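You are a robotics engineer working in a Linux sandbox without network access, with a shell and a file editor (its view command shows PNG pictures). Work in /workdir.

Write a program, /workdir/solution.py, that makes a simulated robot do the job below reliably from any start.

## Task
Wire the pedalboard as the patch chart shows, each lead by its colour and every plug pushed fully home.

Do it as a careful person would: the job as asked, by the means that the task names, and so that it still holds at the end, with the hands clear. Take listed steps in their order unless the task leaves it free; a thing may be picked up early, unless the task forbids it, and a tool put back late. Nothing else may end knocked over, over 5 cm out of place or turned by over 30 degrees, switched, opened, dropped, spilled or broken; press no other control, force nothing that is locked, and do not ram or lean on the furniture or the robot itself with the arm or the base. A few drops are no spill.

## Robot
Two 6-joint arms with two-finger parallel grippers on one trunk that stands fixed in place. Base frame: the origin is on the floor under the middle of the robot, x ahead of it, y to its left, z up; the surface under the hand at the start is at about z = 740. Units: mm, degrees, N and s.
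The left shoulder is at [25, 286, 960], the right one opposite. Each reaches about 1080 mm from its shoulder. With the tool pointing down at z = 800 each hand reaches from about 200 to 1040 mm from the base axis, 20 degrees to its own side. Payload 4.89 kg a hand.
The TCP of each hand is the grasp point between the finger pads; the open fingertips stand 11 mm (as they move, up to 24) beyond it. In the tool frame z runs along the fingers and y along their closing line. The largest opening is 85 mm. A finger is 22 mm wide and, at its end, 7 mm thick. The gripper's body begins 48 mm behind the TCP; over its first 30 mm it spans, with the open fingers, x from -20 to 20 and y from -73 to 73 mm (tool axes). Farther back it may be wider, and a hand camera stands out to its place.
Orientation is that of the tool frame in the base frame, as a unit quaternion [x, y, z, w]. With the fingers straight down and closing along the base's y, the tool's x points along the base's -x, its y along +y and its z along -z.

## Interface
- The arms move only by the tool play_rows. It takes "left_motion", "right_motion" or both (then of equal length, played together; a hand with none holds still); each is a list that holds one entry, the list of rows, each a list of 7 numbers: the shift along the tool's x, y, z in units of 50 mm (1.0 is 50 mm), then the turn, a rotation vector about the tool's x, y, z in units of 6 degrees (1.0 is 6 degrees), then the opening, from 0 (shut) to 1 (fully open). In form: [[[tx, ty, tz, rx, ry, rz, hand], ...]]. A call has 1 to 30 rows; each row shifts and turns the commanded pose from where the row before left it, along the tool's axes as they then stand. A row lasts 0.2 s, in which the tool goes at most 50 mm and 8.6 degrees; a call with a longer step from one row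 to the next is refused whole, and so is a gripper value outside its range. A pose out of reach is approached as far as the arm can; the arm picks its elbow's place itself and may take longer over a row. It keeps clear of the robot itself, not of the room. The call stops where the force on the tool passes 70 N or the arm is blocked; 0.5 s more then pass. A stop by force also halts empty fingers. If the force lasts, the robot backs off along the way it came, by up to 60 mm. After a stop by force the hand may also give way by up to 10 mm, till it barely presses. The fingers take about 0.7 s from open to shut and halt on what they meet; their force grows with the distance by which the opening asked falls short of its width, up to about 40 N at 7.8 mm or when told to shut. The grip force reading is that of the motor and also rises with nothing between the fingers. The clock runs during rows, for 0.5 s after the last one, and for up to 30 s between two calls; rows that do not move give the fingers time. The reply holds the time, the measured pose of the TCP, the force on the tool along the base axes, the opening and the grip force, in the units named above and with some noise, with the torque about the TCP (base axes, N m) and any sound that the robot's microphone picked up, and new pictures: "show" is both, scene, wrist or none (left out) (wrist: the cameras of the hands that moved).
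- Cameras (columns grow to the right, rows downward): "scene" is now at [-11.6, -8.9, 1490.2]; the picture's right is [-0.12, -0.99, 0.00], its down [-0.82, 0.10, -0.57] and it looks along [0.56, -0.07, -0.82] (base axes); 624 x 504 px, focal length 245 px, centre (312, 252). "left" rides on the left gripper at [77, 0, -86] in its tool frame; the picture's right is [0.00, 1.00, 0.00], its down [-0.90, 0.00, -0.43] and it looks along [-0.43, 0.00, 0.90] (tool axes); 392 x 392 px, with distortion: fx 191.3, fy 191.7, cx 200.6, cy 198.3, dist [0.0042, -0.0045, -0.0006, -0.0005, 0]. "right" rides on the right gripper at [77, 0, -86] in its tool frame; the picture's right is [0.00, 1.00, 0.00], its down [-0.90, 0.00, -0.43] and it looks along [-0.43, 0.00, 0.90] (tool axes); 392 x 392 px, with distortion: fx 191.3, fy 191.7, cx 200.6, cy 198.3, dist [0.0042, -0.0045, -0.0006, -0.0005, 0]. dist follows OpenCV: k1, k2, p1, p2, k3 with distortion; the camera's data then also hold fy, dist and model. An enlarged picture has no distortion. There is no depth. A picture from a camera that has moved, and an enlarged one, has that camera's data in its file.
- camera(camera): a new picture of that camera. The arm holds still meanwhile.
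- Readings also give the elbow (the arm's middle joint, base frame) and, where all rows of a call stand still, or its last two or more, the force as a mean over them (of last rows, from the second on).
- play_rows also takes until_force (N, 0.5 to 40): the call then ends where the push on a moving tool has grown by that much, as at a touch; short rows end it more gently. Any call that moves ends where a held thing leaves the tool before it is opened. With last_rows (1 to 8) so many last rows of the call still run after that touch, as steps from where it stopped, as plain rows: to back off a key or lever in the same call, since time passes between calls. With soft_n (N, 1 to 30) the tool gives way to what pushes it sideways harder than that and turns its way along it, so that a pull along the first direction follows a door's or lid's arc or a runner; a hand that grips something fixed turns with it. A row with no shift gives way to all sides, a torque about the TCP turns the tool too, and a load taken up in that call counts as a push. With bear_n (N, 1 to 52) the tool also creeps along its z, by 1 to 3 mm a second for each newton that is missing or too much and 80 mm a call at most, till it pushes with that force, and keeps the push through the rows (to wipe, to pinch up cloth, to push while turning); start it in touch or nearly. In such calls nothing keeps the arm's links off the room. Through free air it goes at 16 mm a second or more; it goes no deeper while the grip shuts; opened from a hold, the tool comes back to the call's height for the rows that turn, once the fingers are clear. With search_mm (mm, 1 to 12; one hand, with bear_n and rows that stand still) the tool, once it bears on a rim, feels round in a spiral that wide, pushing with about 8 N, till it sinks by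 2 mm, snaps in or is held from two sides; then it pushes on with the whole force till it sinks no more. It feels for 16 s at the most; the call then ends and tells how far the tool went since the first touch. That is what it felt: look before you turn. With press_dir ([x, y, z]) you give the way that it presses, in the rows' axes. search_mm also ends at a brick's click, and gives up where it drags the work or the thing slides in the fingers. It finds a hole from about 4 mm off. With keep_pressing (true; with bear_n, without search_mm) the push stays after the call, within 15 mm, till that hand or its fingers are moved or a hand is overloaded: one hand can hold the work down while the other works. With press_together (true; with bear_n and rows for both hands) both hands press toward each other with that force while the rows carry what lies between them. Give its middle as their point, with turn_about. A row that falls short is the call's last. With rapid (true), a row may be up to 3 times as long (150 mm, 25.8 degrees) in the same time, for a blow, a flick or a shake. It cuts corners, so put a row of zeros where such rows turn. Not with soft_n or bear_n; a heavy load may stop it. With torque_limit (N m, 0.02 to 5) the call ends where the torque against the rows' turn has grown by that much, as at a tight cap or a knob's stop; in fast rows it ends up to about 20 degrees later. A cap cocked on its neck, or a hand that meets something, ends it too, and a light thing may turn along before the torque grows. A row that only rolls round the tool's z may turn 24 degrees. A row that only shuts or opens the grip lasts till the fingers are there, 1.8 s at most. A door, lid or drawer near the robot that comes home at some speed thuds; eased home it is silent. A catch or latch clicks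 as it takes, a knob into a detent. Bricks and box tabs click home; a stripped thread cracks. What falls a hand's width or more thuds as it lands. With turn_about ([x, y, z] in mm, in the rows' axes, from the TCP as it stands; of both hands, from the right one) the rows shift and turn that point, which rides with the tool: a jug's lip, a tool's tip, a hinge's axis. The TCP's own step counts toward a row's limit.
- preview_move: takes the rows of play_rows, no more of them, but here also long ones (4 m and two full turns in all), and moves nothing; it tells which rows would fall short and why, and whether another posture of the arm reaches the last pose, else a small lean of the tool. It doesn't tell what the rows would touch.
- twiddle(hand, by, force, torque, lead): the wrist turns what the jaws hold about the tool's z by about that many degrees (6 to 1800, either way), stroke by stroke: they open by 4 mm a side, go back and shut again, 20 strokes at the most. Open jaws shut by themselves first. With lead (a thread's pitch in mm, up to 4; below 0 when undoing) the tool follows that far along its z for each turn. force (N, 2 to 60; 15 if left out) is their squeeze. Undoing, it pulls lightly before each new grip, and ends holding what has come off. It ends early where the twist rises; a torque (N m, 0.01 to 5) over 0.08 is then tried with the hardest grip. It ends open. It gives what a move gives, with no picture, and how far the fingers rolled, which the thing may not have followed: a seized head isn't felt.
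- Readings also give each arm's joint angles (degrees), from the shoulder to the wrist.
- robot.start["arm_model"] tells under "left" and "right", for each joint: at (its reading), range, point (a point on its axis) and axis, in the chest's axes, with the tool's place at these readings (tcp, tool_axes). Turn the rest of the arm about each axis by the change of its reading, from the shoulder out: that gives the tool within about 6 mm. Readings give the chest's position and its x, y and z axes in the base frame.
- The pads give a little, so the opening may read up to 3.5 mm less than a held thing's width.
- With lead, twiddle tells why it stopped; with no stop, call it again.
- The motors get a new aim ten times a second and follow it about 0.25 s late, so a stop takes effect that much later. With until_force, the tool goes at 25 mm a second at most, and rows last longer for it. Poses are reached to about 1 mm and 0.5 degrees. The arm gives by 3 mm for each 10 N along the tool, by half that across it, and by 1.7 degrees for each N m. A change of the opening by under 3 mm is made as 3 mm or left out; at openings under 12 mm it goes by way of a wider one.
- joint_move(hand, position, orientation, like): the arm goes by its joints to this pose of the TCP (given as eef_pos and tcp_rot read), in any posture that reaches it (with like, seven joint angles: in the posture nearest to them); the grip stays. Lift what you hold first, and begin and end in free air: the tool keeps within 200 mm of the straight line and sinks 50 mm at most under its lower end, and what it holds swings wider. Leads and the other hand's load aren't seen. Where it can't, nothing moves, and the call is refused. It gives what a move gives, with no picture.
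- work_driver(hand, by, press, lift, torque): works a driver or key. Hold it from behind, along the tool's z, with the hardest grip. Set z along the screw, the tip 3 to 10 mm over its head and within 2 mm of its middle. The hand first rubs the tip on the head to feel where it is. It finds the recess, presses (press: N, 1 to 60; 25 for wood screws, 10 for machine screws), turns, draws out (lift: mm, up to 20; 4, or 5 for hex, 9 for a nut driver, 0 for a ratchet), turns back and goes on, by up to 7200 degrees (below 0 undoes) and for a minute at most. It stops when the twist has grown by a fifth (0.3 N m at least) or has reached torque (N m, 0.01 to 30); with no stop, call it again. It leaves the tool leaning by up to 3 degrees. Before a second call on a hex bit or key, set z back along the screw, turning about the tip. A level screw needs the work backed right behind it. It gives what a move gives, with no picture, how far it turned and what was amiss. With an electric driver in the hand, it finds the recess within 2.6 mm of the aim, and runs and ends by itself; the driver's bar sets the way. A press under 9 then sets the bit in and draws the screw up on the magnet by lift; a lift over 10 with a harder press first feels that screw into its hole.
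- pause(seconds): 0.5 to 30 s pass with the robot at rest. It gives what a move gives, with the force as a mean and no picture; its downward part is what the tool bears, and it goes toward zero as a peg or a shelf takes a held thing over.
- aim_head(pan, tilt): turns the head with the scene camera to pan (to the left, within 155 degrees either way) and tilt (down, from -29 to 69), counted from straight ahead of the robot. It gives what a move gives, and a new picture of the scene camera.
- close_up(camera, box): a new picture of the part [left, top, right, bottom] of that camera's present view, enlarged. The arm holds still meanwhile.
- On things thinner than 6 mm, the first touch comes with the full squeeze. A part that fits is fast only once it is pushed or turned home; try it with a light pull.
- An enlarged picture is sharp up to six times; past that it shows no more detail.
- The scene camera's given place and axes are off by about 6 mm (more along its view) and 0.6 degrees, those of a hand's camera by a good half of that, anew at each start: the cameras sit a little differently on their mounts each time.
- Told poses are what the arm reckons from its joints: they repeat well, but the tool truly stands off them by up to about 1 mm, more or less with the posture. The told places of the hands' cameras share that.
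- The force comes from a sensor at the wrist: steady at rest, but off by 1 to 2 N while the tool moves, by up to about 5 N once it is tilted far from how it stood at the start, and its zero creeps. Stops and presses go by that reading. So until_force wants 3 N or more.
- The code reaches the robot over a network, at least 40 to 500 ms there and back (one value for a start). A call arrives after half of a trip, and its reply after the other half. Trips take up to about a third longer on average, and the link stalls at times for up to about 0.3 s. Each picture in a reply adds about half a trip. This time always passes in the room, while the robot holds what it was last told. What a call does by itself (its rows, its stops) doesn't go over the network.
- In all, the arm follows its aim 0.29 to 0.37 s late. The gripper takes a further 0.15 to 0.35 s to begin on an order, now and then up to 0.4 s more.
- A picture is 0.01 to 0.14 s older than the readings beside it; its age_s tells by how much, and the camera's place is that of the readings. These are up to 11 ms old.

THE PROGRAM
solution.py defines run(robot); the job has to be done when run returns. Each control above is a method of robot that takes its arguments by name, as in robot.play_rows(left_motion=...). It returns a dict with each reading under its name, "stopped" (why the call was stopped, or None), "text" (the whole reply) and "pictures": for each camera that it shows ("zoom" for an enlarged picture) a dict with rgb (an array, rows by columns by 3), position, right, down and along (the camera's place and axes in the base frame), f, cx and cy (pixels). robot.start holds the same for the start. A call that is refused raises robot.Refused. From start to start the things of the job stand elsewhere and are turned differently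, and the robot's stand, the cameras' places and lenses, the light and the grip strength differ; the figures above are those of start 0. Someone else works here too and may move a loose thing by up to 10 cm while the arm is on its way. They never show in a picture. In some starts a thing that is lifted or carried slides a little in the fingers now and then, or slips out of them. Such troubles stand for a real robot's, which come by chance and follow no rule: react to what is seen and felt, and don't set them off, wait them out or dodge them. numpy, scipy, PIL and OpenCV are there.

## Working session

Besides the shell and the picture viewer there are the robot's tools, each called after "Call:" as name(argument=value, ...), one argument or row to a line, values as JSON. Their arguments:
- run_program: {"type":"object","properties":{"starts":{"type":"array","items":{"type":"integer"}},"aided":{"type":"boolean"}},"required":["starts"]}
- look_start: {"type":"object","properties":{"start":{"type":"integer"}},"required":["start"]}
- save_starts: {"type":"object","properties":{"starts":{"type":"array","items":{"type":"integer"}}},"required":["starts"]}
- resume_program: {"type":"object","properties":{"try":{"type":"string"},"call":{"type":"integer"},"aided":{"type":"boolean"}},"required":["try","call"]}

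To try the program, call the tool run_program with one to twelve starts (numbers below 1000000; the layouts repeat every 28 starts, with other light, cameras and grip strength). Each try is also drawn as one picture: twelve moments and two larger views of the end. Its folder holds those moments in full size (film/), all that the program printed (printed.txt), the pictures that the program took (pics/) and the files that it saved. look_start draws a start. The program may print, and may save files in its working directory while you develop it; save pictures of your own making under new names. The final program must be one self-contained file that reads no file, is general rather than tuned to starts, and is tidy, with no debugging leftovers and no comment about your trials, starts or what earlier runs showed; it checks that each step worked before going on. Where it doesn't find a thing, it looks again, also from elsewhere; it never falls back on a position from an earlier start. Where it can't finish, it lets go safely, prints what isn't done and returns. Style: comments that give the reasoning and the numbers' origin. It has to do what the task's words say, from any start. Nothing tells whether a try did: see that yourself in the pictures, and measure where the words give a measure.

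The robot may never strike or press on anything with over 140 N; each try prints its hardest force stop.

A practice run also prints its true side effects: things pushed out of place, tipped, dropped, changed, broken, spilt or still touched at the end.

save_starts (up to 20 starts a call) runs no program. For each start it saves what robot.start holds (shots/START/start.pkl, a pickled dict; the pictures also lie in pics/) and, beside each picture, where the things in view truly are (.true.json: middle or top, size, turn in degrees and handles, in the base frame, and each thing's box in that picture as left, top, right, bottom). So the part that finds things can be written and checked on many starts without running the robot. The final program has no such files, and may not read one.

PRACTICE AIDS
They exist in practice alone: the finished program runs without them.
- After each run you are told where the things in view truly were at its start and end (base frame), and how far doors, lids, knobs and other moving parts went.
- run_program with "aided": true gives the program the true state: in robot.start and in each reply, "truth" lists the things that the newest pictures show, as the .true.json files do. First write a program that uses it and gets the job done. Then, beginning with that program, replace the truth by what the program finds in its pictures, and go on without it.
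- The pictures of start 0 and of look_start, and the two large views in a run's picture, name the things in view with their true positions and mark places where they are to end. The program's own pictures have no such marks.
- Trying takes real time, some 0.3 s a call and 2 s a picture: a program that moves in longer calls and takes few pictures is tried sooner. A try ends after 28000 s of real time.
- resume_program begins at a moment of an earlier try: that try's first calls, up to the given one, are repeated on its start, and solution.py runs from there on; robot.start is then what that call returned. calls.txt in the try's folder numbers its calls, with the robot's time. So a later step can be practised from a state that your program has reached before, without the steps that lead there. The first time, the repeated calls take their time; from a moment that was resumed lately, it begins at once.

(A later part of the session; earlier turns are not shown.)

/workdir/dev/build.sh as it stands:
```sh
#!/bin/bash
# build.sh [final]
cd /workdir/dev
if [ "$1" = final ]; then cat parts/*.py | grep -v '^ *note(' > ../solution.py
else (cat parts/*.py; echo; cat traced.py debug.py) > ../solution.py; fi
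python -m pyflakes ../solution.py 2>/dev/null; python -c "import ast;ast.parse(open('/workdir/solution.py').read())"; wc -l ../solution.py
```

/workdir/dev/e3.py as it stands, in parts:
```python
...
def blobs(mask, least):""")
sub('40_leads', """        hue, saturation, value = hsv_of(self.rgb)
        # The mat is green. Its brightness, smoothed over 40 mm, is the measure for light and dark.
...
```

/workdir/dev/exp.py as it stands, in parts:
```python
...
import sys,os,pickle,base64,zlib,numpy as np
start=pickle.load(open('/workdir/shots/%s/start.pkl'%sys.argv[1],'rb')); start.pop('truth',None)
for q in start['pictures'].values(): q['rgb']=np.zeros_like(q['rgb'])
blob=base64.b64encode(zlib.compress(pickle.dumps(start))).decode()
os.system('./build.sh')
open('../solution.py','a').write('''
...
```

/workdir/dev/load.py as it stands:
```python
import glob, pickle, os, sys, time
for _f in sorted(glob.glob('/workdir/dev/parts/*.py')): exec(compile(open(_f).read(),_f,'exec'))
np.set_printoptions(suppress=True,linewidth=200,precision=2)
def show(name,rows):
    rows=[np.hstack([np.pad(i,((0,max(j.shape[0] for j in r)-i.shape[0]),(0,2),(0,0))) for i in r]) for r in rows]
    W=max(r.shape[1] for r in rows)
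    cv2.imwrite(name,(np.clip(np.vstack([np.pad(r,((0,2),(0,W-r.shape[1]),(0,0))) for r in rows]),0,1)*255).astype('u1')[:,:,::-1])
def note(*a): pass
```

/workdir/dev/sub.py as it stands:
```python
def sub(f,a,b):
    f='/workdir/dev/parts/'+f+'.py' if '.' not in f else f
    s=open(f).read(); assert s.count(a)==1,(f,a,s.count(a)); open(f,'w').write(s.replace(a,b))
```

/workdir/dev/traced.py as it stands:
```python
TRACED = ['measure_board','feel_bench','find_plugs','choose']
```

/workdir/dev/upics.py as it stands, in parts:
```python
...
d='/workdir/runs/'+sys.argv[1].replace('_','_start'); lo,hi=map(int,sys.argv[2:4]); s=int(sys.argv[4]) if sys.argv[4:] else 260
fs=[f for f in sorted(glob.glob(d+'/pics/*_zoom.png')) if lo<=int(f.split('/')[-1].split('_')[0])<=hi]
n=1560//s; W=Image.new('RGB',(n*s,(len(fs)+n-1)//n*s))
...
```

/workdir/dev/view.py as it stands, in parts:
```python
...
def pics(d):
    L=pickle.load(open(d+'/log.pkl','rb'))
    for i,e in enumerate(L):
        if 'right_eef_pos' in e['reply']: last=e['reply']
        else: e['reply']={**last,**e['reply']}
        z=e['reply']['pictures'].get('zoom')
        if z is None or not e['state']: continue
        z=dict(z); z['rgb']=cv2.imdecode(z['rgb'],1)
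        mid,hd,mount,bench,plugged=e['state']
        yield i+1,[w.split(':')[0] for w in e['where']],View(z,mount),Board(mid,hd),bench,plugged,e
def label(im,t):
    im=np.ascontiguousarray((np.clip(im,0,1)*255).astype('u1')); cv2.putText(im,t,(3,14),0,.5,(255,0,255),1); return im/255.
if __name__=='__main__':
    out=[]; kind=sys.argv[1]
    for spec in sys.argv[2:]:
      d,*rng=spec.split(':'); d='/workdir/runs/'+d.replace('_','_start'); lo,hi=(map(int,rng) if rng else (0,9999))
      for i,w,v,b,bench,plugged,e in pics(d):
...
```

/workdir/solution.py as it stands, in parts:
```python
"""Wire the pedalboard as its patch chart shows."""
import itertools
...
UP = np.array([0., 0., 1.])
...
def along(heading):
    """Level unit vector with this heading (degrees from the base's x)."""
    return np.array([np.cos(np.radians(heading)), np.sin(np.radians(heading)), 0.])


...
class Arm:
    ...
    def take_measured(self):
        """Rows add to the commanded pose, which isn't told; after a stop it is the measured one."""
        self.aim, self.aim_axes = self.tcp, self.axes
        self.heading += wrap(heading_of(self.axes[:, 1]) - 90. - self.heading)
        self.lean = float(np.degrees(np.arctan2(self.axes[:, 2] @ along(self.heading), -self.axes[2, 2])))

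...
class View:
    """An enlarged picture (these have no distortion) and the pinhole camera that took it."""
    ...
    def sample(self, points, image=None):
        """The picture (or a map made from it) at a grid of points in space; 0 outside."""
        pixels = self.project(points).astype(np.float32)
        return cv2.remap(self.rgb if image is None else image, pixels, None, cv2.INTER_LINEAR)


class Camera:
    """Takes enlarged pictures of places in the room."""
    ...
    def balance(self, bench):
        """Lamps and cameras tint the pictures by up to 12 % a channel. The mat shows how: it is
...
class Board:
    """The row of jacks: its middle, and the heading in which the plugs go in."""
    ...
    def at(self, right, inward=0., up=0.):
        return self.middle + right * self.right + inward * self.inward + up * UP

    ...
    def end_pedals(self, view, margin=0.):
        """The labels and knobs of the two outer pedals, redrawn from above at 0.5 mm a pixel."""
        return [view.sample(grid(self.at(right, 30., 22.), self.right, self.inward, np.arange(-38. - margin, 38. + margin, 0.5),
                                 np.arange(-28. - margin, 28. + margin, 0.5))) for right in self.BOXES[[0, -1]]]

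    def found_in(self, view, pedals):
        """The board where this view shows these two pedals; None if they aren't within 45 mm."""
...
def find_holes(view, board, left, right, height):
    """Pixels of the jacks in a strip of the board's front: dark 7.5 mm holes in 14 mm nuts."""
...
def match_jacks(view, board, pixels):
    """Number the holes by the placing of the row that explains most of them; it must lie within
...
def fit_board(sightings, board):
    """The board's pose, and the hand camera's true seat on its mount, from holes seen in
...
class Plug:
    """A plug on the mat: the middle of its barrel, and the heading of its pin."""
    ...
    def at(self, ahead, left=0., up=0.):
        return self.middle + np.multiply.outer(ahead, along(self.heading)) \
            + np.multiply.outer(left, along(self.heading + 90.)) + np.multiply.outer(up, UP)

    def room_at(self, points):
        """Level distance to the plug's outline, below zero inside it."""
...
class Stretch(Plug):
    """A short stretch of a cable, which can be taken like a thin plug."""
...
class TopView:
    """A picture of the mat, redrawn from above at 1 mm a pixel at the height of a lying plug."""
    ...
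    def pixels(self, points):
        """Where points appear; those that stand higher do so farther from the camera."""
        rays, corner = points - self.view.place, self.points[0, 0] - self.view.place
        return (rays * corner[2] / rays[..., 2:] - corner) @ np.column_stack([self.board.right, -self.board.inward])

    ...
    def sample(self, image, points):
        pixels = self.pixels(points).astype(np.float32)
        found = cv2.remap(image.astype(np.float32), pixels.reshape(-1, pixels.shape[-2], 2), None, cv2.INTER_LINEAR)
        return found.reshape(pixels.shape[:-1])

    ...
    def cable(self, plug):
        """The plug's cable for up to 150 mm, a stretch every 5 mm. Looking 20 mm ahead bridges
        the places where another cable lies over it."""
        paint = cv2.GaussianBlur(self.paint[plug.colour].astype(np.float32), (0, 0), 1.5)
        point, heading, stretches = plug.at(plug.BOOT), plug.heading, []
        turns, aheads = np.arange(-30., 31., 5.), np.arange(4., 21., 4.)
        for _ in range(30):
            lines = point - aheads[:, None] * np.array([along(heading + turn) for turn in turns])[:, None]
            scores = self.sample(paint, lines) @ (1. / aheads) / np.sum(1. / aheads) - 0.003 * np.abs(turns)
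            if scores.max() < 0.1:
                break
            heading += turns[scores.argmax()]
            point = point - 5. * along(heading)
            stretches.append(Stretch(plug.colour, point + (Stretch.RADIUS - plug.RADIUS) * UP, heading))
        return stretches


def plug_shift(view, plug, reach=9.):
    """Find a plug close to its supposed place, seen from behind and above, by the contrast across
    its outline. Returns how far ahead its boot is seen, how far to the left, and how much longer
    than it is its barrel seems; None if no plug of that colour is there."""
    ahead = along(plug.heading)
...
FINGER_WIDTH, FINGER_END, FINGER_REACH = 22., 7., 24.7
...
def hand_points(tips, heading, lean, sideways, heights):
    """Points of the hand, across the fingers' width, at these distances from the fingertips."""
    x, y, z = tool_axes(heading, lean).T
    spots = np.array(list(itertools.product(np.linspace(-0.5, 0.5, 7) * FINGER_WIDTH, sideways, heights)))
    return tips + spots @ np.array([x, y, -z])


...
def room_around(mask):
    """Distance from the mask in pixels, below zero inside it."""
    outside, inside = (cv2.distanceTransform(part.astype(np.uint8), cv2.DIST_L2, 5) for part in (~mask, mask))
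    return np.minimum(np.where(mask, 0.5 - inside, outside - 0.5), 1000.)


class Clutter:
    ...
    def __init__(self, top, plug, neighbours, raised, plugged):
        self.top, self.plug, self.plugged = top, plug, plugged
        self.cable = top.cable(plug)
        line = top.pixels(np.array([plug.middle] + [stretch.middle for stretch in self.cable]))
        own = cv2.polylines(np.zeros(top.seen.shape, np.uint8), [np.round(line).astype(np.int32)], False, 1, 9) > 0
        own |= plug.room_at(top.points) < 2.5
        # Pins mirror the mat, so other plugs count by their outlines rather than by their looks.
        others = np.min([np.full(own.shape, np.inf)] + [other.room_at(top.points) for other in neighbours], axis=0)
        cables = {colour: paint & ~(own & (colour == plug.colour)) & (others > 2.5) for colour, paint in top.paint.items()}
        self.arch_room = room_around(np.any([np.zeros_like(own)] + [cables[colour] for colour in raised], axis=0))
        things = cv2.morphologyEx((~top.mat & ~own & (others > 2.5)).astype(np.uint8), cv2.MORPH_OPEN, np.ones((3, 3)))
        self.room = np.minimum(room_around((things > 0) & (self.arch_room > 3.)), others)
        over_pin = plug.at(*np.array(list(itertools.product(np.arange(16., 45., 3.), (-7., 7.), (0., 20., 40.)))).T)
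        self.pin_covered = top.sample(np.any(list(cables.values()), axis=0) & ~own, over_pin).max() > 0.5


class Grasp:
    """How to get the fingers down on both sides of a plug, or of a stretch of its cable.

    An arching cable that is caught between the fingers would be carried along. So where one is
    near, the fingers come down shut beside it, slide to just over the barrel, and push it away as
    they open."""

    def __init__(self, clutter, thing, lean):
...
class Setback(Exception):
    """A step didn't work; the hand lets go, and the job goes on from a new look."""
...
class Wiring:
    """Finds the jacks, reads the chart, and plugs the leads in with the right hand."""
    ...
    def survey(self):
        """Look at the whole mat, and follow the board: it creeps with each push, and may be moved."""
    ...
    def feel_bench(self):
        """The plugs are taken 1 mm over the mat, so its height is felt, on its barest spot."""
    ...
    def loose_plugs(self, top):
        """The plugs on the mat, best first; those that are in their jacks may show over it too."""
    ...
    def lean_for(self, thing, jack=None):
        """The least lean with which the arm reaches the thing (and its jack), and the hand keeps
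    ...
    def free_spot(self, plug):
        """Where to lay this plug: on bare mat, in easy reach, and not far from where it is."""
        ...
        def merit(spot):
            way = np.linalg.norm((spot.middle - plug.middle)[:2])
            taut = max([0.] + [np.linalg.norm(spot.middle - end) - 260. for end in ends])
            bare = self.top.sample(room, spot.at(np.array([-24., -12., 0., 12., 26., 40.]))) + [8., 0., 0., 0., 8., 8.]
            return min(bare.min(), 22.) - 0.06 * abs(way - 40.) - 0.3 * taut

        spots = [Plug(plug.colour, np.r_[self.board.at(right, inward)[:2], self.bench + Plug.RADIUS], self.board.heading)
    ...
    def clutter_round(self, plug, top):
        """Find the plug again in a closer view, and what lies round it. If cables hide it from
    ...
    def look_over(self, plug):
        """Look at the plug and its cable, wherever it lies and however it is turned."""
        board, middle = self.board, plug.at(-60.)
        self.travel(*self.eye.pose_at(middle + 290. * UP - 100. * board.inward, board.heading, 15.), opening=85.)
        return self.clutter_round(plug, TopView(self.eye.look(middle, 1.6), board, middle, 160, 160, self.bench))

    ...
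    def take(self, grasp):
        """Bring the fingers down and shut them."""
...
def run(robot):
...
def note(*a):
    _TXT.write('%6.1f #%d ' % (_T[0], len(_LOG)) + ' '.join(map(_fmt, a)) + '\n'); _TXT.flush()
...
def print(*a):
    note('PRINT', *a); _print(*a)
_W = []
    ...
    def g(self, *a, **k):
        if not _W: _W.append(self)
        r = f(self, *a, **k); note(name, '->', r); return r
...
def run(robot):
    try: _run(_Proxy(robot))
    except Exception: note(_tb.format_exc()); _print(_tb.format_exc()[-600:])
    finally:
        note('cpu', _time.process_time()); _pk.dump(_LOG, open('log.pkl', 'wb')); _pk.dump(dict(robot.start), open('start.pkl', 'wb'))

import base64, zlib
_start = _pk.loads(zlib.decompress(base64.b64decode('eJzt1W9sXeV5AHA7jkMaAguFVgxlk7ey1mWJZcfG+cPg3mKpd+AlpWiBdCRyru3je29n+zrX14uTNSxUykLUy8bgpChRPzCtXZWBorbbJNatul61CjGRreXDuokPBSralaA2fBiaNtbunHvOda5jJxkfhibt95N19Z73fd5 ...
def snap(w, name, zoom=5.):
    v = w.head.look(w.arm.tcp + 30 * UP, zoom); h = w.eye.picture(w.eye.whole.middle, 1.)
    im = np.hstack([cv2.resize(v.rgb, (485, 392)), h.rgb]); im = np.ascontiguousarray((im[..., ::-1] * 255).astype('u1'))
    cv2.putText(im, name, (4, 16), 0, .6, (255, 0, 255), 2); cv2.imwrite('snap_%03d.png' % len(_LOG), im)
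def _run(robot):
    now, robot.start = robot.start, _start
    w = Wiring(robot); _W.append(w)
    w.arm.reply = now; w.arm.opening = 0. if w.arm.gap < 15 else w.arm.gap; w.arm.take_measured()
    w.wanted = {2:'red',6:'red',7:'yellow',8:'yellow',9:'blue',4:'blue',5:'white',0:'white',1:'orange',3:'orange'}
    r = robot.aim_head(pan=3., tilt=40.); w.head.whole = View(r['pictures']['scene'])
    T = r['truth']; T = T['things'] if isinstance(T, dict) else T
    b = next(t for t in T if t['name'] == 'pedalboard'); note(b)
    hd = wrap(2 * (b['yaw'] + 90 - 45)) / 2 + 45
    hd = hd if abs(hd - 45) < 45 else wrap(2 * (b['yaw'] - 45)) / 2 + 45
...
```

```bash
cd /workdir/dev; cat ../runs/021_start202/pics/011_zoom.json | head -c 600; echo; grep -n -A22 "def fit_board" parts/20_board.py; grep -h feel_bench ../runs/020*/log.txt | tail -3; grep -n "close_up" ../runs/021_start202/calls.txt | awk '{printf "%s ",$1}' | sed 's/[0-9]*://g'; grep -n -A26 "def drag_out" parts/60_job.py
```

```text
{"position": [543.5, -60.8, 988.9], "right": [-0.7256, 0.6881, -0.0032], "down": [0.4841, 0.5138, 0.7084], "along": [0.489, 0.5124, -0.7058], "f": 364.1, "cx": 194.9, "cy": 196.2, "age_s": 0.043}
134:def fit_board(sightings, board):
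135-    """The board's pose, and the hand camera's true seat on its mount, from holes seen in
136-    several views: [(view, {jack: pixel})]. Returns both and the mean miss in mm."""
137-    # The seat is off by about 3 mm and 0.35 degrees; a sighting is good to about 0.4 mm.
138-    slack = np.array([30., 30., 3., 3., 3., 3., 3., .35, .35, .35])
139-
140-    def unpack(x):
141-        x = x * slack
142-        return Board(board.middle + x[:3], board.heading + x[3]), x[4:]
143-
144-    def misses(x):
145-        trial, seat = unpack(x)
146-        rows = []
147-        for view, holes in sightings:
148-            view.remount(seat)
149-            for number, pixel in holes.items():
150-                jack = trial.jack(number)
151-                rows.append((view.project(jack) - pixel) * np.linalg.norm(jack - view.place) / view.f)
152-        return np.concatenate(rows)
153-
154-    fit = least_squares(lambda x: np.r_[misses(x) / 0.4, x], np.zeros(10), loss='soft_l1', f_scale=2.)
155-    return *unpack(fit.x), float(np.abs(misses(fit.x)).mean())
156-
  41.0 #25     grip:150<rise:925<feel_bench:1019 [ 200.3 -237.6    0.8] F [-0.3 -0.  -0.5] gap 60.5
  46.6 #27     grip:150<rise:925<feel_bench:1019 [ 200.  -237.5  101. ] F [-0.1 -0.  -0.4] gap 60.5
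  46.6 #27 feel_bench -> None
4 5 7 9 11 13 16 18 20 22 31 32 34 36 41 44 54 56 58 60 65 68 78 80 82 84 89 92 103 105 107 113 116 118 128 130 136 139 149 151 153 155 169 171 173 175 188 190 192 205 207 209 222 224 226 237 239 246 251 261 263 265 276 278 280 291 293 295 306 308 310 321 323 329 332 343 345 347 352 355 366 368 370 384 386 388 403 405 411 414 425 427 434 437 448 450 451 452 453 454 640:    def drag_out(self, plug):
641-        """Tow a plug that can't be taken where it lies to a free spot, by its cable."""
642-        arm, clutter = self.arm, self.look_over(plug)
643-        plug, grasps = clutter.plug, {}
644-        # The fingers need 15 mm of bare cable behind the boot.
645-        for number, stretch in list(enumerate(clutter.cable, 1))[2::2]:
646-            lean = self.lean_for(stretch)
647-            if lean is not None:
648-                grasps[5. * number - plug.BOOT] = Grasp(clutter, stretch, lean)
649-        if not grasps:
650-            raise Setback('neither the plug nor its cable can be reached')
651-        length = max(grasps, key=lambda length: min(grasps[length].room, 4.) - 0.02 * length
652-                     - 0.15 * grasps[length].lean - (grasps[length].entry is not None))
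653-        spot = self.free_spot(plug)
654-        note('drag', plug, length, grasps[length], 'to', spot)
655-        self.take(grasps[length])
656-        if arm.gap < 1.:
657-            raise Setback('the fingers missed the cable')
658-        arm.go((arm.aim - 35. * along(arm.heading) + 12. * UP, arm.heading, arm.lean),
659-               tool_pose(spot.at(-length, 0., 15.), spot.heading, 0.), guard=7.)
660-        self.lower()
661-        self.release()
662-
663-    def let_go(self):
664-        """Lay a held plug down on a free spot, and lift the hand clear."""
665-        arm = self.arm
666-        if self.hold is not None and arm.gap > 1.:
```

Call:
save_starts(
  starts=[202],
)

```text
shots/202: start.pkl, pics/000_scene.true.json, pics/000_right.true.json, pics/000_left.true.json
```

```bash
cd /workdir/dev; cat > ed4.py <<'E'
from sub import sub
sub('40_leads','''            stretches.append(Stretch(plug.colour, point + (Stretch.RADIUS - plug.RADIUS) * UP, heading))
        return stretches
''','''            stretches.append(Stretch(plug.colour, point + (Stretch.RADIUS - plug.RADIUS) * UP, heading))
        return stretches

    def trail(self, things, width):
        """The pixels of a line of this width through the things' middles."""
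        line = np.round(self.pixels(np.array([thing.middle for thing in things]))).astype(np.int32)
        return cv2.polylines(np.zeros(self.seen.shape, np.uint8), [line], False, 1, width) > 0
''')
sub('50_grasp','''        self.top, self.plug, self.plugged = top, plug, plugged
        self.cable = top.cable(plug)
        line = top.pixels(np.array([plug.middle] + [stretch.middle for stretch in self.cable]))
        own = cv2.polylines(np.zeros(top.seen.shape, np.uint8), [np.round(line).astype(np.int32)], False, 1, 9) > 0
        own |= plug.room_at(top.points) < 2.5
''','''        self.top, self.plug, self.neighbours, self.plugged = top, plug, neighbours, plugged
        self.cable = top.cable(plug)
        own = top.trail([plug] + self.cable, 9) | (plug.room_at(top.points) < 2.5)
''')
sub('50_grasp','''        self.arch_room = room_around(np.any([np.zeros_like(own)] + [cables[colour] for colour in raised], axis=0))
        things = cv2.morphologyEx((~top.mat & ~own & (others > 2.5)).astype(np.uint8), cv2.MORPH_OPEN, np.ones((3, 3)))
        self.room = np.minimum(room_around((things > 0) & (self.arch_room > 3.)), others)
        over_pin = plug.at(*np.array(list(itertools.product(np.arange(16., 45., 3.), (-7., 7.), (0., 20., 40.)))).T)
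        self.pin_covered = top.sample(np.any(list(cables.values()), axis=0) & ~own, over_pin).max() > 0.5
''','''        over_pin = plug.at(*np.array(list(itertools.product(np.arange(16., 45., 3.), (-7., 7.), (0., 20., 40.)))).T)
        self.pin_covered = top.sample(np.any(list(cables.values()), axis=0) & ~own, over_pin).max() > 0.5
        # Behind a loose plug its cable lies on the mat for 120 mm, though it may be hidden by this one's.
        for other in neighbours:
            beside = room_around(top.trail([other] + top.cable(other)[:20], 4))
            others = np.minimum(others, beside)
            cables[other.colour] &= beside > 2.5
        self.arch_room = room_around(np.any([np.zeros_like(own)] + [cables[colour] for colour in raised], axis=0))
        things = cv2.morphologyEx((~top.mat & ~own & (others > 2.5)).astype(np.uint8), cv2.MORPH_OPEN, np.ones((3, 3)))
        self.room = np.minimum(room_around((things > 0) & (self.arch_room > 3.)), others)
''')
sub('60_job','''    def drag_out(self, plug):
        """Tow a plug that can't be taken where it lies to a free spot, by its cable."""
        arm, clutter = self.arm, self.look_over(plug)
        plug, grasps = clutter.plug, {}
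        # The fingers need 15 mm of bare cable behind the boot.
        for number, stretch in list(enumerate(clutter.cable, 1))[2::2]:
            lean = self.lean_for(stretch)
            if lean is not None:
                grasps[5. * number - plug.BOOT] = Grasp(clutter, stretch, lean)
        if not grasps:
            raise Setback('neither the plug nor its cable can be reached')
        length = max(grasps, key=lambda length: min(grasps[length].room, 4.) - 0.02 * length
                     - 0.15 * grasps[length].lean - (grasps[length].entry is not None))
        spot = self.free_spot(plug)
        note('drag', plug, length, grasps[length], 'to', spot)
        self.take(grasps[length])
''','''    def ways_to_tow(self, clutter, handicap):
        """(merit, plug, grasp, how far behind the plug's middle that is) for its cable and its pin."""
        plug = clutter.plug
        # The fingers need 15 mm of bare cable behind the boot.
        stretches = {5. * number - plug.BOOT: stretch for number, stretch in list(enumerate(clutter.cable, 1))[2::2]}
        stretches[-30.] = Stretch(plug.colour, plug.at(30., 0., Stretch.RADIUS - plug.RADIUS), plug.heading)
        for length, stretch in stretches.items():
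            lean = self.lean_for(stretch)
            if lean is not None:
                grasp = Grasp(clutter, stretch, lean)
                cost = (0.02 * length if length > 0. else 2.5) + 0.15 * lean + (grasp.entry is not None)
                yield min(grasp.room, 4.) - cost - handicap, plug, grasp, length

    def drag_out(self, plug):
        """Tow a plug that can't be taken where it lies to a free spot, or else one that lies against it."""
        arm, clutter = self.arm, self.look_over(plug)
        ways = list(self.ways_to_tow(clutter, 0.))
        for other in clutter.neighbours:
            if other.room_at(clutter.plug.at(np.array([-10., 0., 10.]))).min() < Plug.RADIUS + FINGER_END:
                ways += self.ways_to_tow(self.clutter_round(other, clutter.top), 1.)
        if not ways:
            raise Setback('neither the plug nor its cable can be reached')
        _, plug, grasp, length = max(ways, key=lambda way: way[0])
        spot = self.free_spot(plug)
        note('drag', plug, length, grasp, 'to', spot)
        self.take(grasp)
''')
sub('60_job','''            return min(bare.min(), 22.) - 0.06 * abs(way - 40.) - 0.3 * taut
''','''            crossed = way * np.mean(self.top.sample(room, np.linspace(plug.middle, spot.middle, 30)) < 0.)
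            return min(bare.min(), 22.) - 0.06 * abs(way - 40.) - 0.3 * taut - 0.1 * crossed
''')
E
python ed4.py
cat > uresume.py <<'E'
# uresume.py RUN_START PLUGGED [steps] : debug build that takes up an unlogged (final build) try; resume it aided after a survey's move
exec(open("view.py").read().split("if __name__")[0])
import base64, zlib, json
def load_try(run):
    d='/workdir/runs/'+run.replace('_','_start'); no=d.split('start')[-1]
    start=pickle.load(open('/workdir/shots/%s/start.pkl'%no,'rb')); start.pop('truth',None)
    T=json.load(open('/workdir/shots/%s/pics/000_scene.true.json'%no))['things']; t=next(t for t in T if t['name']=='pedalboard')
    hd=t['yaw']+90; board=Board(np.r_[(np.array(t['centre'])-72*along(hd))[:2],784.],hd)
    def pic(f):
        z=json.load(open(f[:-3]+'json')); z['rgb']=cv2.imread(f)[...,::-1].copy(); return z
    fs=sorted(glob.glob(d+'/pics/*_zoom.png'))
    class R:
        def close_up(s,**k): return {'pictures':{'zoom':pic(fs[2])}}
    r=R(); r.start=start; eye=Camera(r,'right'); eye.balance(740.); gain=eye.gain
    S=[]
    for k in (3,4,6,7,8):
        v=View(pic(fs[k]),gain=gain); board,holes=match_jacks(v,board,find_holes(v,board,-290.,290.,45.)); S.append((v,holes))
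    board,mount,miss=fit_board(S,board); print('holes',[len(h) for _,h in S],'mount',mount,'miss',miss,board.middle,'gain',gain)
    pedals=board.end_pedals(View(pic(fs[5]),mount,gain))
    return start,board,mount,gain,pedals,lambda n: View(pic(d+'/pics/%03d_zoom.png'%n),mount,gain)
if __name__=='__main__':
    start,board,mount,gain,pedals,_=load_try(sys.argv[1])
    for q in start['pictures'].values(): q['rgb']=np.zeros_like(q['rgb'])
    blob=base64.b64encode(zlib.compress(pickle.dumps((start,pedals,board.middle,board.heading,mount,gain,board.middle[2]-44,eval(sys.argv[2]))))).decode()
    os.system('./build.sh')
    open('../solution.py','a').write('''
import base64, zlib
_start, _ped, _mid, _hd, _mount, _gain, _bench, _plugged = _pk.loads(zlib.decompress(base64.b64decode(%r)))
_init = Wiring.__init__
def _resumed(self, robot):
    now, robot.start = robot.start, _start
    _init(self, robot)
    self.arm.reply = now; self.arm.opening = self.arm.gap; self.arm.take_measured(); self.rest_force = self.arm.force
    self.board, self.eye.mount, self.eye.gain, self.bench, self.plugged, self.pedals, self.names = Board(_mid, _hd), _mount, _gain, _bench, set(_plugged), _ped, True
    self.wanted = {2:'red',6:'red',7:'yellow',8:'yellow',9:'blue',4:'blue',5:'white',0:'white',1:'orange',3:'orange'}
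    self.head.whole = View(robot.aim_head(pan=3., tilt=40.)['pictures']['scene'])
    robot.start = {**_start, **{k: v for k, v in now.items() if k != 'pictures'}}
    _W.append(self); self.survey(); self.feel_bench()
Wiring.__init__ = _resumed; Wiring.STEPS = %d
''' % (blob, int(sys.argv[3]) if sys.argv[3:] else 30))
E
cat > t_tow.py <<'E'
exec(open("uresume.py").read().split("if __name__=='__main__':\n    start")[0])
start,board,mount,gain,pedals,view=load_try('021_202')
class R: pass
r=R(); r.start=start
out=[]
for sv,ov,col,plugged in ((182,188,'red',[7,8,1,3,6]),(204,211,'red',[7,8,1,3,6]),(225,229,'red',[7,8,1,3,6]),(244,248,'red',[7,8,1,3,6]),(262,266,'red',[7,8,1,3,6]),(304,308,'blue',[7,8,1,3,6,4]),(416,420,'red',[7,8,1,3,6,4,5,0]),(435,439,'red',[7,8,1,3,6,4,5,0])):
    w=Wiring(r); w.wanted={2:'red',6:'red',7:'yellow',8:'yellow',9:'blue',4:'blue',5:'white',0:'white',1:'orange',3:'orange'}; w.plugged=set(plugged)
    w.board=board.found_in(view(sv),pedals); w.top=TopView(view(sv),w.board,w.board.at(0,-120),420,260,740.)
    p=next(p for p in w.loose_plugs(w.top) if p.colour==col)
    top=TopView(view(ov),w.board,p.at(-60.),160,160,740.); t=time.time(); c=w.clutter_round(p,top)
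    ways=list(w.ways_to_tow(c,0.))
    for o in c.neighbours:
        if o.room_at(c.plug.at(np.array([-10.,0,10]))).min()<14: ways+=w.ways_to_tow(w.clutter_round(o,top),1.)
    ways.sort(key=lambda x:-x[0]); spot=w.free_spot(ways[0][1])
    print(sv,'%.1fs'%(time.time()-t),[(round(m,1),q.colour,l,round(float(g.room),1)) for m,q,g,l in ways[:4]], 'barrel',Grasp(c,c.plug,0.).room)
    im=np.ascontiguousarray(top.rgb.copy()); g=ways[0][2]
    for s in (1,-1):
        pts=top.pixels(hand_points(g.tips+g.aside,g.thing.heading,g.lean,s*(g.opening/2+np.array([0,7.])),[4.]))
        cv2.polylines(im,[cv2.convexHull(pts.round().astype('i4'))],True,(1,0,1))
    cv2.line(im,*[tuple(int(k) for k in top.pixels(spot.at(a))) for a in (-24.,42.)],(1,1,1),2)
    out.append(label(im,str(sv)))
show('t.png',[out[:4],out[4:]])
E
timeout 400 python t_tow.py
```

```text
holes [6, 6, 5, 5, 6] mount [-0.53 -2.07 -1.93 -0.1   0.43 -0.03] miss 0.09903686642836863 [764.75  -1.41 784.16] gain [1.01 1.   0.95]
182 1.7s [(np.float64(-0.4), 'red', 99.0, 1.5), (np.float64(-0.5), 'blue', -30.0, 3.0), (np.float64(-2.5), 'red', 39.0, -1.7), (np.float64(-3.3), 'blue', 49.0, -1.3)] barrel -2.1590583
204 1.4s [(np.float64(2.4), 'red', 79.0, 5.0), (np.float64(2.2), 'red', 89.0, 5.0), (np.float64(1.6), 'red', 69.0, 5.0), (np.float64(1.0), 'red', 99.0, 5.0)] barrel -5.889003
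225 1.5s [(np.float64(1.2), 'red', 89.0, 5.0), (np.float64(-1.7), 'red', 99.0, 0.3), (np.float64(-1.9), 'red', 79.0, 0.6), (np.float64(-2.9), 'red', 69.0, -0.5)] barrel -2.4695497
244 1.3s [(np.float64(2.4), 'red', 79.0, 5.0), (np.float64(2.2), 'red', 89.0, 5.0), (np.float64(1.6), 'red', 69.0, 5.0), (np.float64(0.7), 'red', 99.0, 2.7)] barrel -2.7499833
262 0.7s [(np.float64(1.7), 'red', 49.0, 2.7), (np.float64(1.1), 'red', 59.0, 2.3), (np.float64(-0.6), 'blue', -30.0, 5.0), (np.float64(-0.9), 'red', 69.0, 0.5)] barrel -2.46875
304 1.4s [(np.float64(1.0), 'red', 49.0, 5.0), (np.float64(0.8), 'red', 59.0, 5.0), (np.float64(0.6), 'red', 69.0, 5.0), (np.float64(0.4), 'red', 79.0, 5.0)] barrel -3.84905
416 1.5s [(np.float64(2.0), 'red', 49.0, 5.0), (np.float64(1.8), 'red', 59.0, 5.0), (np.float64(1.6), 'red', 69.0, 5.0), (np.float64(1.4), 'red', 79.0, 5.0)] barrel -2.521281
435 1.5s [(np.float64(1.8), 'red', 59.0, 4.2), (np.float64(1.6), 'red', 69.0, 5.0), (np.float64(1.4), 'red', 79.0, 5.0), (np.float64(1.4), 'red', 129.0, 5.0)] barrel -3.086311
```

View /workdir/dev/t.png

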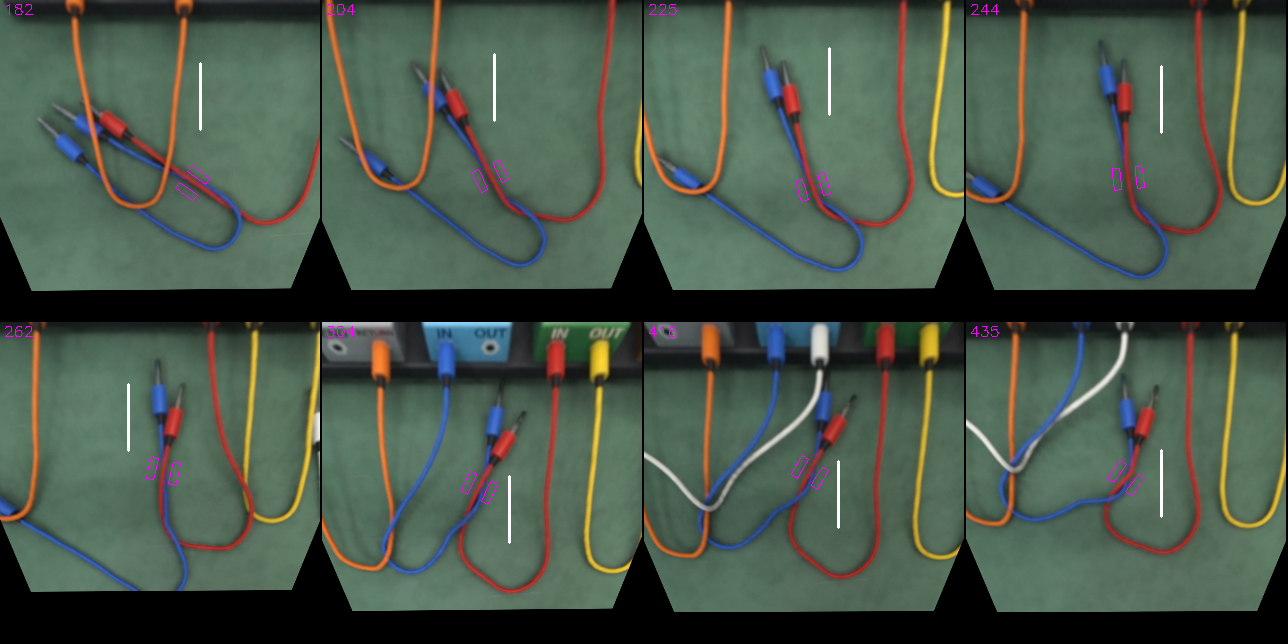

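```bash
cd /workdir/dev; cat > ed5.py <<'E'
from sub import sub
sub('60_job','''                cost = (0.02 * length if length > 0. else 2.5) + 0.15 * lean + (grasp.entry is not None)
''','''                cost = (0.02 * length if length > 0. else 2.5) + 0.15 * lean + (grasp.entry is not None)
                # A second cable between the fingers would come along.
                cost += 5. * (clutter.top.sample(clutter.room, stretch.at(np.arange(-11., 12.))).min() < stretch.RADIUS)
''')
E
python ed5.py; timeout 400 python t_tow.py
```

```text
holes [6, 6, 5, 5, 6] mount [-0.53 -2.07 -1.93 -0.1   0.43 -0.03] miss 0.09903686642836863 [764.75  -1.41 784.16] gain [1.01 1.   0.95]
182 1.6s [(np.float64(-0.4), 'red', 99.0, 1.5), (np.float64(-0.5), 'blue', -30.0, 3.0), (np.float64(-2.5), 'red', 39.0, -1.7), (np.float64(-3.3), 'blue', 49.0, -1.3)] barrel -2.1590583
204 1.3s [(np.float64(2.4), 'red', 79.0, 5.0), (np.float64(2.2), 'red', 89.0, 5.0), (np.float64(1.6), 'red', 69.0, 5.0), (np.float64(1.0), 'red', 99.0, 5.0)] barrel -5.889003
225 1.6s [(np.float64(1.2), 'red', 89.0, 5.0), (np.float64(-1.7), 'red', 99.0, 0.3), (np.float64(-3.3), 'red', 109.0, -1.1), (np.float64(-3.5), 'blue', -30.0, 1.0)] barrel -2.4695497
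244 1.2s [(np.float64(2.4), 'red', 79.0, 5.0), (np.float64(2.2), 'red', 89.0, 5.0), (np.float64(1.6), 'red', 69.0, 5.0), (np.float64(0.7), 'red', 99.0, 2.7)] barrel -2.7499833
262 0.7s [(np.float64(1.7), 'red', 49.0, 2.7), (np.float64(1.1), 'red', 59.0, 2.3), (np.float64(-0.6), 'blue', -30.0, 5.0), (np.float64(-0.9), 'red', 69.0, 0.5)] barrel -2.46875
304 1.4s [(np.float64(1.0), 'red', 49.0, 5.0), (np.float64(0.8), 'red', 59.0, 5.0), (np.float64(0.6), 'red', 69.0, 5.0), (np.float64(0.4), 'red', 79.0, 5.0)] barrel -3.84905
416 1.6s [(np.float64(2.0), 'red', 49.0, 5.0), (np.float64(1.8), 'red', 59.0, 5.0), (np.float64(1.6), 'red', 69.0, 5.0), (np.float64(1.4), 'red', 79.0, 5.0)] barrel -2.521281
435 1.5s [(np.float64(1.8), 'red', 59.0, 4.2), (np.float64(1.6), 'red', 69.0, 5.0), (np.float64(1.4), 'red', 79.0, 5.0), (np.float64(1.4), 'red', 129.0, 5.0)] barrel -3.086311
```

View /workdir/dev/t.png

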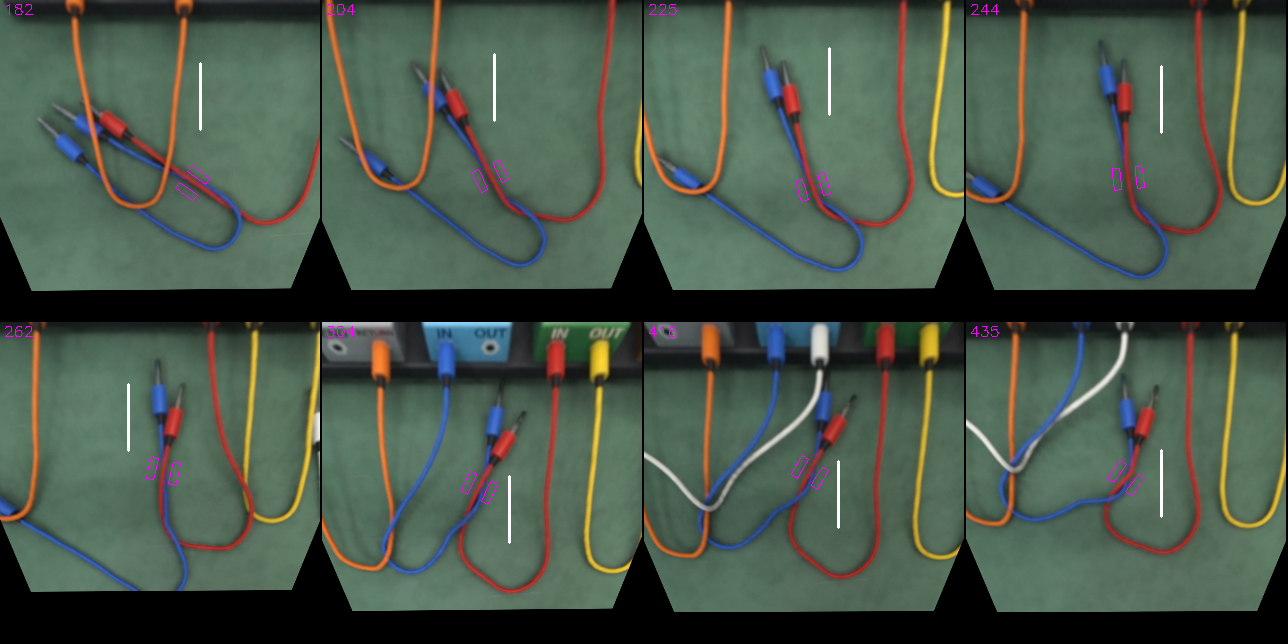

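```bash
cd /workdir/dev; cat > ed6.py <<'E'
from sub import sub
sub('40_leads','''    def cable(self, plug):
        """The plug's cable for up to 150 mm, a stretch every 5 mm. Looking 20 mm ahead bridges
        the places where another cable lies over it."""
        paint = cv2.GaussianBlur(self.paint[plug.colour].astype(np.float32), (0, 0), 1.5)
''','''    def cable(self, plug, cover=False):
        """The plug's cable for up to 150 mm, a stretch every 5 mm. Looking 20 mm ahead bridges
        the places where another cable crosses it; it is also followed on under the cover (a mask)."""
        paint = cv2.GaussianBlur(np.maximum(self.paint[plug.colour], 0.3 * cover).astype(np.float32), (0, 0), 1.5)
''')
sub('50_grasp','''top.cable(other)[:20], 4))''','''top.cable(other, own)[:20], 4))''')
E
python ed6.py; timeout 400 python t_tow.py
```

```text
holes [6, 6, 5, 5, 6] mount [-0.53 -2.07 -1.93 -0.1   0.43 -0.03] miss 0.09903686642836863 [764.75  -1.41 784.16] gain [1.01 1.   0.95]
182 1.6s [(np.float64(-0.5), 'blue', -30.0, 3.0), (np.float64(-2.5), 'red', 39.0, -1.7), (np.float64(-3.3), 'blue', 49.0, -1.3), (np.float64(-3.8), 'red', 49.0, -1.8)] barrel -2.1590583
204 1.4s [(np.float64(2.4), 'red', 79.0, 5.0), (np.float64(2.2), 'red', 89.0, 5.0), (np.float64(1.6), 'red', 69.0, 5.0), (np.float64(1.0), 'red', 99.0, 5.0)] barrel -5.889003
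225 1.5s [(np.float64(-3.5), 'blue', -30.0, 1.0), (np.float64(-3.6), 'red', 129.0, -1.0), (np.float64(-3.6), 'red', 39.0, -1.9), (np.float64(-3.8), 'blue', 49.0, -1.8)] barrel -2.4695497
244 1.2s [(np.float64(-0.4), 'red', 169.0, 4.0), (np.float64(-1.9), 'blue', -30.0, 2.6), (np.float64(-3.1), 'red', 89.0, 3.7), (np.float64(-3.1), 'red', 39.0, -1.3)] barrel -2.7499833
262 0.7s [(np.float64(-0.6), 'blue', -30.0, 5.0), (np.float64(-2.0), 'red', -30.0, 0.5), (np.float64(-5.2), 'red', 49.0, 0.8), (np.float64(-6.1), 'red', 59.0, 0.1)] barrel -2.46875
304 0.8s [(np.float64(0.2), 'red', 139.0, 5.0), (np.float64(0.0), 'red', 149.0, 5.0), (np.float64(-0.2), 'red', 159.0, 5.0), (np.float64(-0.4), 'red', 119.0, 5.0)] barrel -3.84905
416 1.2s [(np.float64(1.0), 'red', 149.0, 5.0), (np.float64(0.8), 'red', 159.0, 5.0), (np.float64(0.6), 'red', 119.0, 5.0), (np.float64(0.4), 'red', 129.0, 5.0)] barrel -2.521281
435 1.4s [(np.float64(1.4), 'red', 129.0, 5.0), (np.float64(1.2), 'red', 139.0, 5.0), (np.float64(1.0), 'red', 149.0, 5.0), (np.float64(0.8), 'red', 109.0, 5.0)] barrel -3.086311
```

View /workdir/dev/t.png

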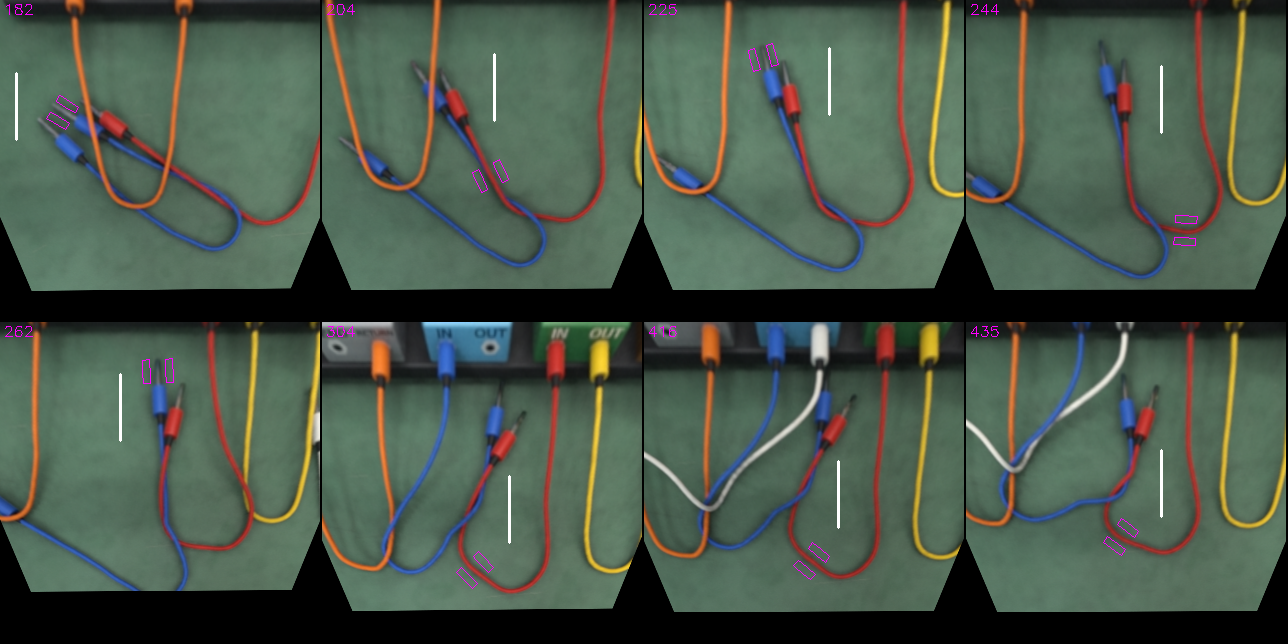

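```bash
cd /workdir/dev; cat > ed7.py <<'E'
from sub import sub
sub('60_job','''            crossed = way * np.mean(self.top.sample(room, np.linspace(plug.middle, spot.middle, 30)) < 0.)
            return min(bare.min(), 22.) - 0.06 * abs(way - 40.) - 0.3 * taut - 0.1 * crossed
''','''            crossed = sum(other.room_at(np.linspace(plug.middle, spot.middle, 30)).min() < 3. for other in neighbours)
            return min(bare.min(), 22.) - 0.06 * abs(way - 40.) - 0.3 * taut - 8. * crossed
''')
sub('60_job','''    def free_spot(self, plug):
        """Where to lay this plug: on bare mat, in easy reach, and not far from where it is."""''','''    def free_spot(self, plug, neighbours=()):
        """Where to lay this plug: on bare mat, in easy reach, not far off and not beyond these others."""''')
sub('60_job','''        """(merit, plug, grasp, how far behind the plug's middle that is) for its cable and its pin."""''','''        """(merit, clutter, grasp, how far behind the plug's middle that is) for its cable and its pin."""''')
sub('60_job','''handicap, plug, grasp, length''','''handicap, clutter, grasp, length''')
sub('60_job','''        _, plug, grasp, length = max(ways, key=lambda way: way[0])
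        spot = self.free_spot(plug)
        note('drag', plug, length''','''        _, clutter, grasp, length = max(ways, key=lambda way: way[0])
        spot = self.free_spot(clutter.plug, clutter.neighbours)
        note('drag', clutter.plug, length''')
sub('60_job','''raise Setback('the fingers missed the cable')''','''raise Setback('the fingers missed the lead')''')
E
python ed7.py; python uresume.py 021_202 '[7,8,1,3,6]' 14
```

```text
1642 ../solution.py
holes [6, 6, 5, 5, 6] mount [-0.53 -2.07 -1.93 -0.1   0.43 -0.03] miss 0.09903686642836863 [764.75  -1.41 784.16] gain [1.01 1.   0.95]
```

Call:
resume_program(
  try="021_start202",
  call=148,
)

```text
start 202: the program ran to its end; ended at 870 s after 146 calls; force stops 0; side effects: none; picture: runs/029_start202/film.png
truly, at the start (base frame, mm): red patch lead middle [544.0, -99.0, 744.0]; red patch plug middle [606.0, -1.0, 747.0], turned -46.0 degrees; red patch plug middle [647.0, -25.0, 747.0], turned -44.0 degrees; yellow patch lead middle [689.0, -217.0, 744.0]; yellow patch plug middle [769.0, -124.0, 747.0], turned -50.0 degrees; yellow patch plug middle [797.0, -165.0, 747.0], turned -52.0 degrees; blue patch lead middle [512.0, -48.0, 744.0]; blue patch plug middle [558.0, 71.0, 747.0], turned -32.0 degrees; blue patch plug middle [589.0, 36.0, 747.0], turned -29.0 degrees; white patch lead middle [788.0, -306.0, 743.0]; white patch plug middle [839.0, -196.0, 747.0], turned -36.0 degrees; white patch plug middle [878.0, -224.0, 747.0], turned -36.0 degrees; orange patch lead middle [645.0, -191.0, 744.0]; orange patch plug middle [676.0, -74.0, 747.0], turned -27.0 degrees; orange patch plug middle [720.0, -96.0, 747.0], turned -27.0 degrees; pedalboard middle [814.0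, 51.0, 780.0], turned -43.0 degrees
truly, at the end (base frame, mm): red patch lead middle [693.0, -73.0, 781.0]; red patch plug middle [682.0, 78.0, 784.0], turned -43.0 degrees; red patch plug middle [819.0, -53.0, 784.0], turned -44.0 degrees; yellow patch lead middle [786.0, -182.0, 763.0]; yellow patch plug middle [847.0, -79.0, 784.0], turned -44.0 degrees; yellow patch plug middle [888.0, -119.0, 784.0], turned -44.0 degrees; blue patch lead middle [753.0, -110.0, 780.0]; blue patch plug middle [915.0, -145.0, 784.0], turned -44.0 degrees; blue patch plug middle [751.0, 13.0, 784.0], turned -44.0 degrees; white patch lead middle [648.0, 10.0, 777.0]; white patch plug middle [778.0, -13.0, 784.0], turned -44.0 degrees; white patch plug middle [614.0, 144.0, 784.0], turned -43.0 degrees; orange patch lead middle [611.0, -9.0, 763.0]; orange patch plug middle [641.0, 118.0, 784.0], turned -43.0 degrees; orange patch plug middle [709.0, 52.0, 784.0], turned -43.0 degrees; pedalboard middle [816.0, 54.0, 780.0], turned -44.0 degrees
All leads are plugged as the chart shows, and seen fully home.
```

```bash
cd /workdir/dev; d=$(ls -d ../runs/* | tail -1); grep -E 'PRINT|drag |grasp |choose|snag|unhook|still on|Trace|Error' $d/log.txt | cut -c1-200; python view.py survey $(basename $d | sed s/start//)
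```

```text
 464.4 #15 choose -> (red@[-142. -111.]/52/1.09 2)
 469.6 #17 grasp Grasp(red@[-144. -109.]/53/1.15 lean 0 room -3.2 open 17.5 aside 3.3 entry [ 7. -5.  0.]) covered True
 473.9 #19 drag blue@[-170. -111.]/57/0.79 -30.0 Grasp(blue@[-195.  -95.]/57/1.00 lean 0 room 3.0 open 12.0 aside 0.0 entry None) to blue@[-232.  -90.]/0/1.00
 528.3 #34 choose -> (red@[-177.  -85.]/59/0.94 2)
 532.4 #36 grasp Grasp(red@[-179.  -84.]/59/1.05 lean 2 room 4.7 open 24.0 aside 0.0 entry [-9. 10.  0.]) covered False
 582.6 #56 choose -> (white@[ 192. -101.]/4/1.03 5)
 592.9 #58 grasp Grasp(white@[ 189. -100.]/6/1.22 lean 0 room 5.0 open 24.0 aside 0.0 entry [0. 0. 0.]) covered False
 645.3 #77 choose -> (white@[232. -97.]/-41/1.04 0)
 657.0 #79 grasp Grasp(white@[231. -97.]/-41/1.22 lean 0 room 5.0 open 24.0 aside 0.0 entry None) covered False
 721.2 #97 choose -> (blue@[-212.  -88.]/54/0.81 4)
 732.1 #99 grasp Grasp(blue@[-210.  -89.]/51/1.16 lean 0 room 5.0 open 24.0 aside 0.0 entry [12.  1.  0.]) covered False
 787.0 #120 choose -> (blue@[-221. -146.]/80/0.87 9)
 798.4 #122 grasp Grasp(blue@[-221. -146.]/79/1.15 lean 0 room 5.0 open 24.0 aside 0.0 entry [10.  7.  0.]) covered False
 868.5 #146 PRINT All leads are plugged as the chart shows, and seen fully home.
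```

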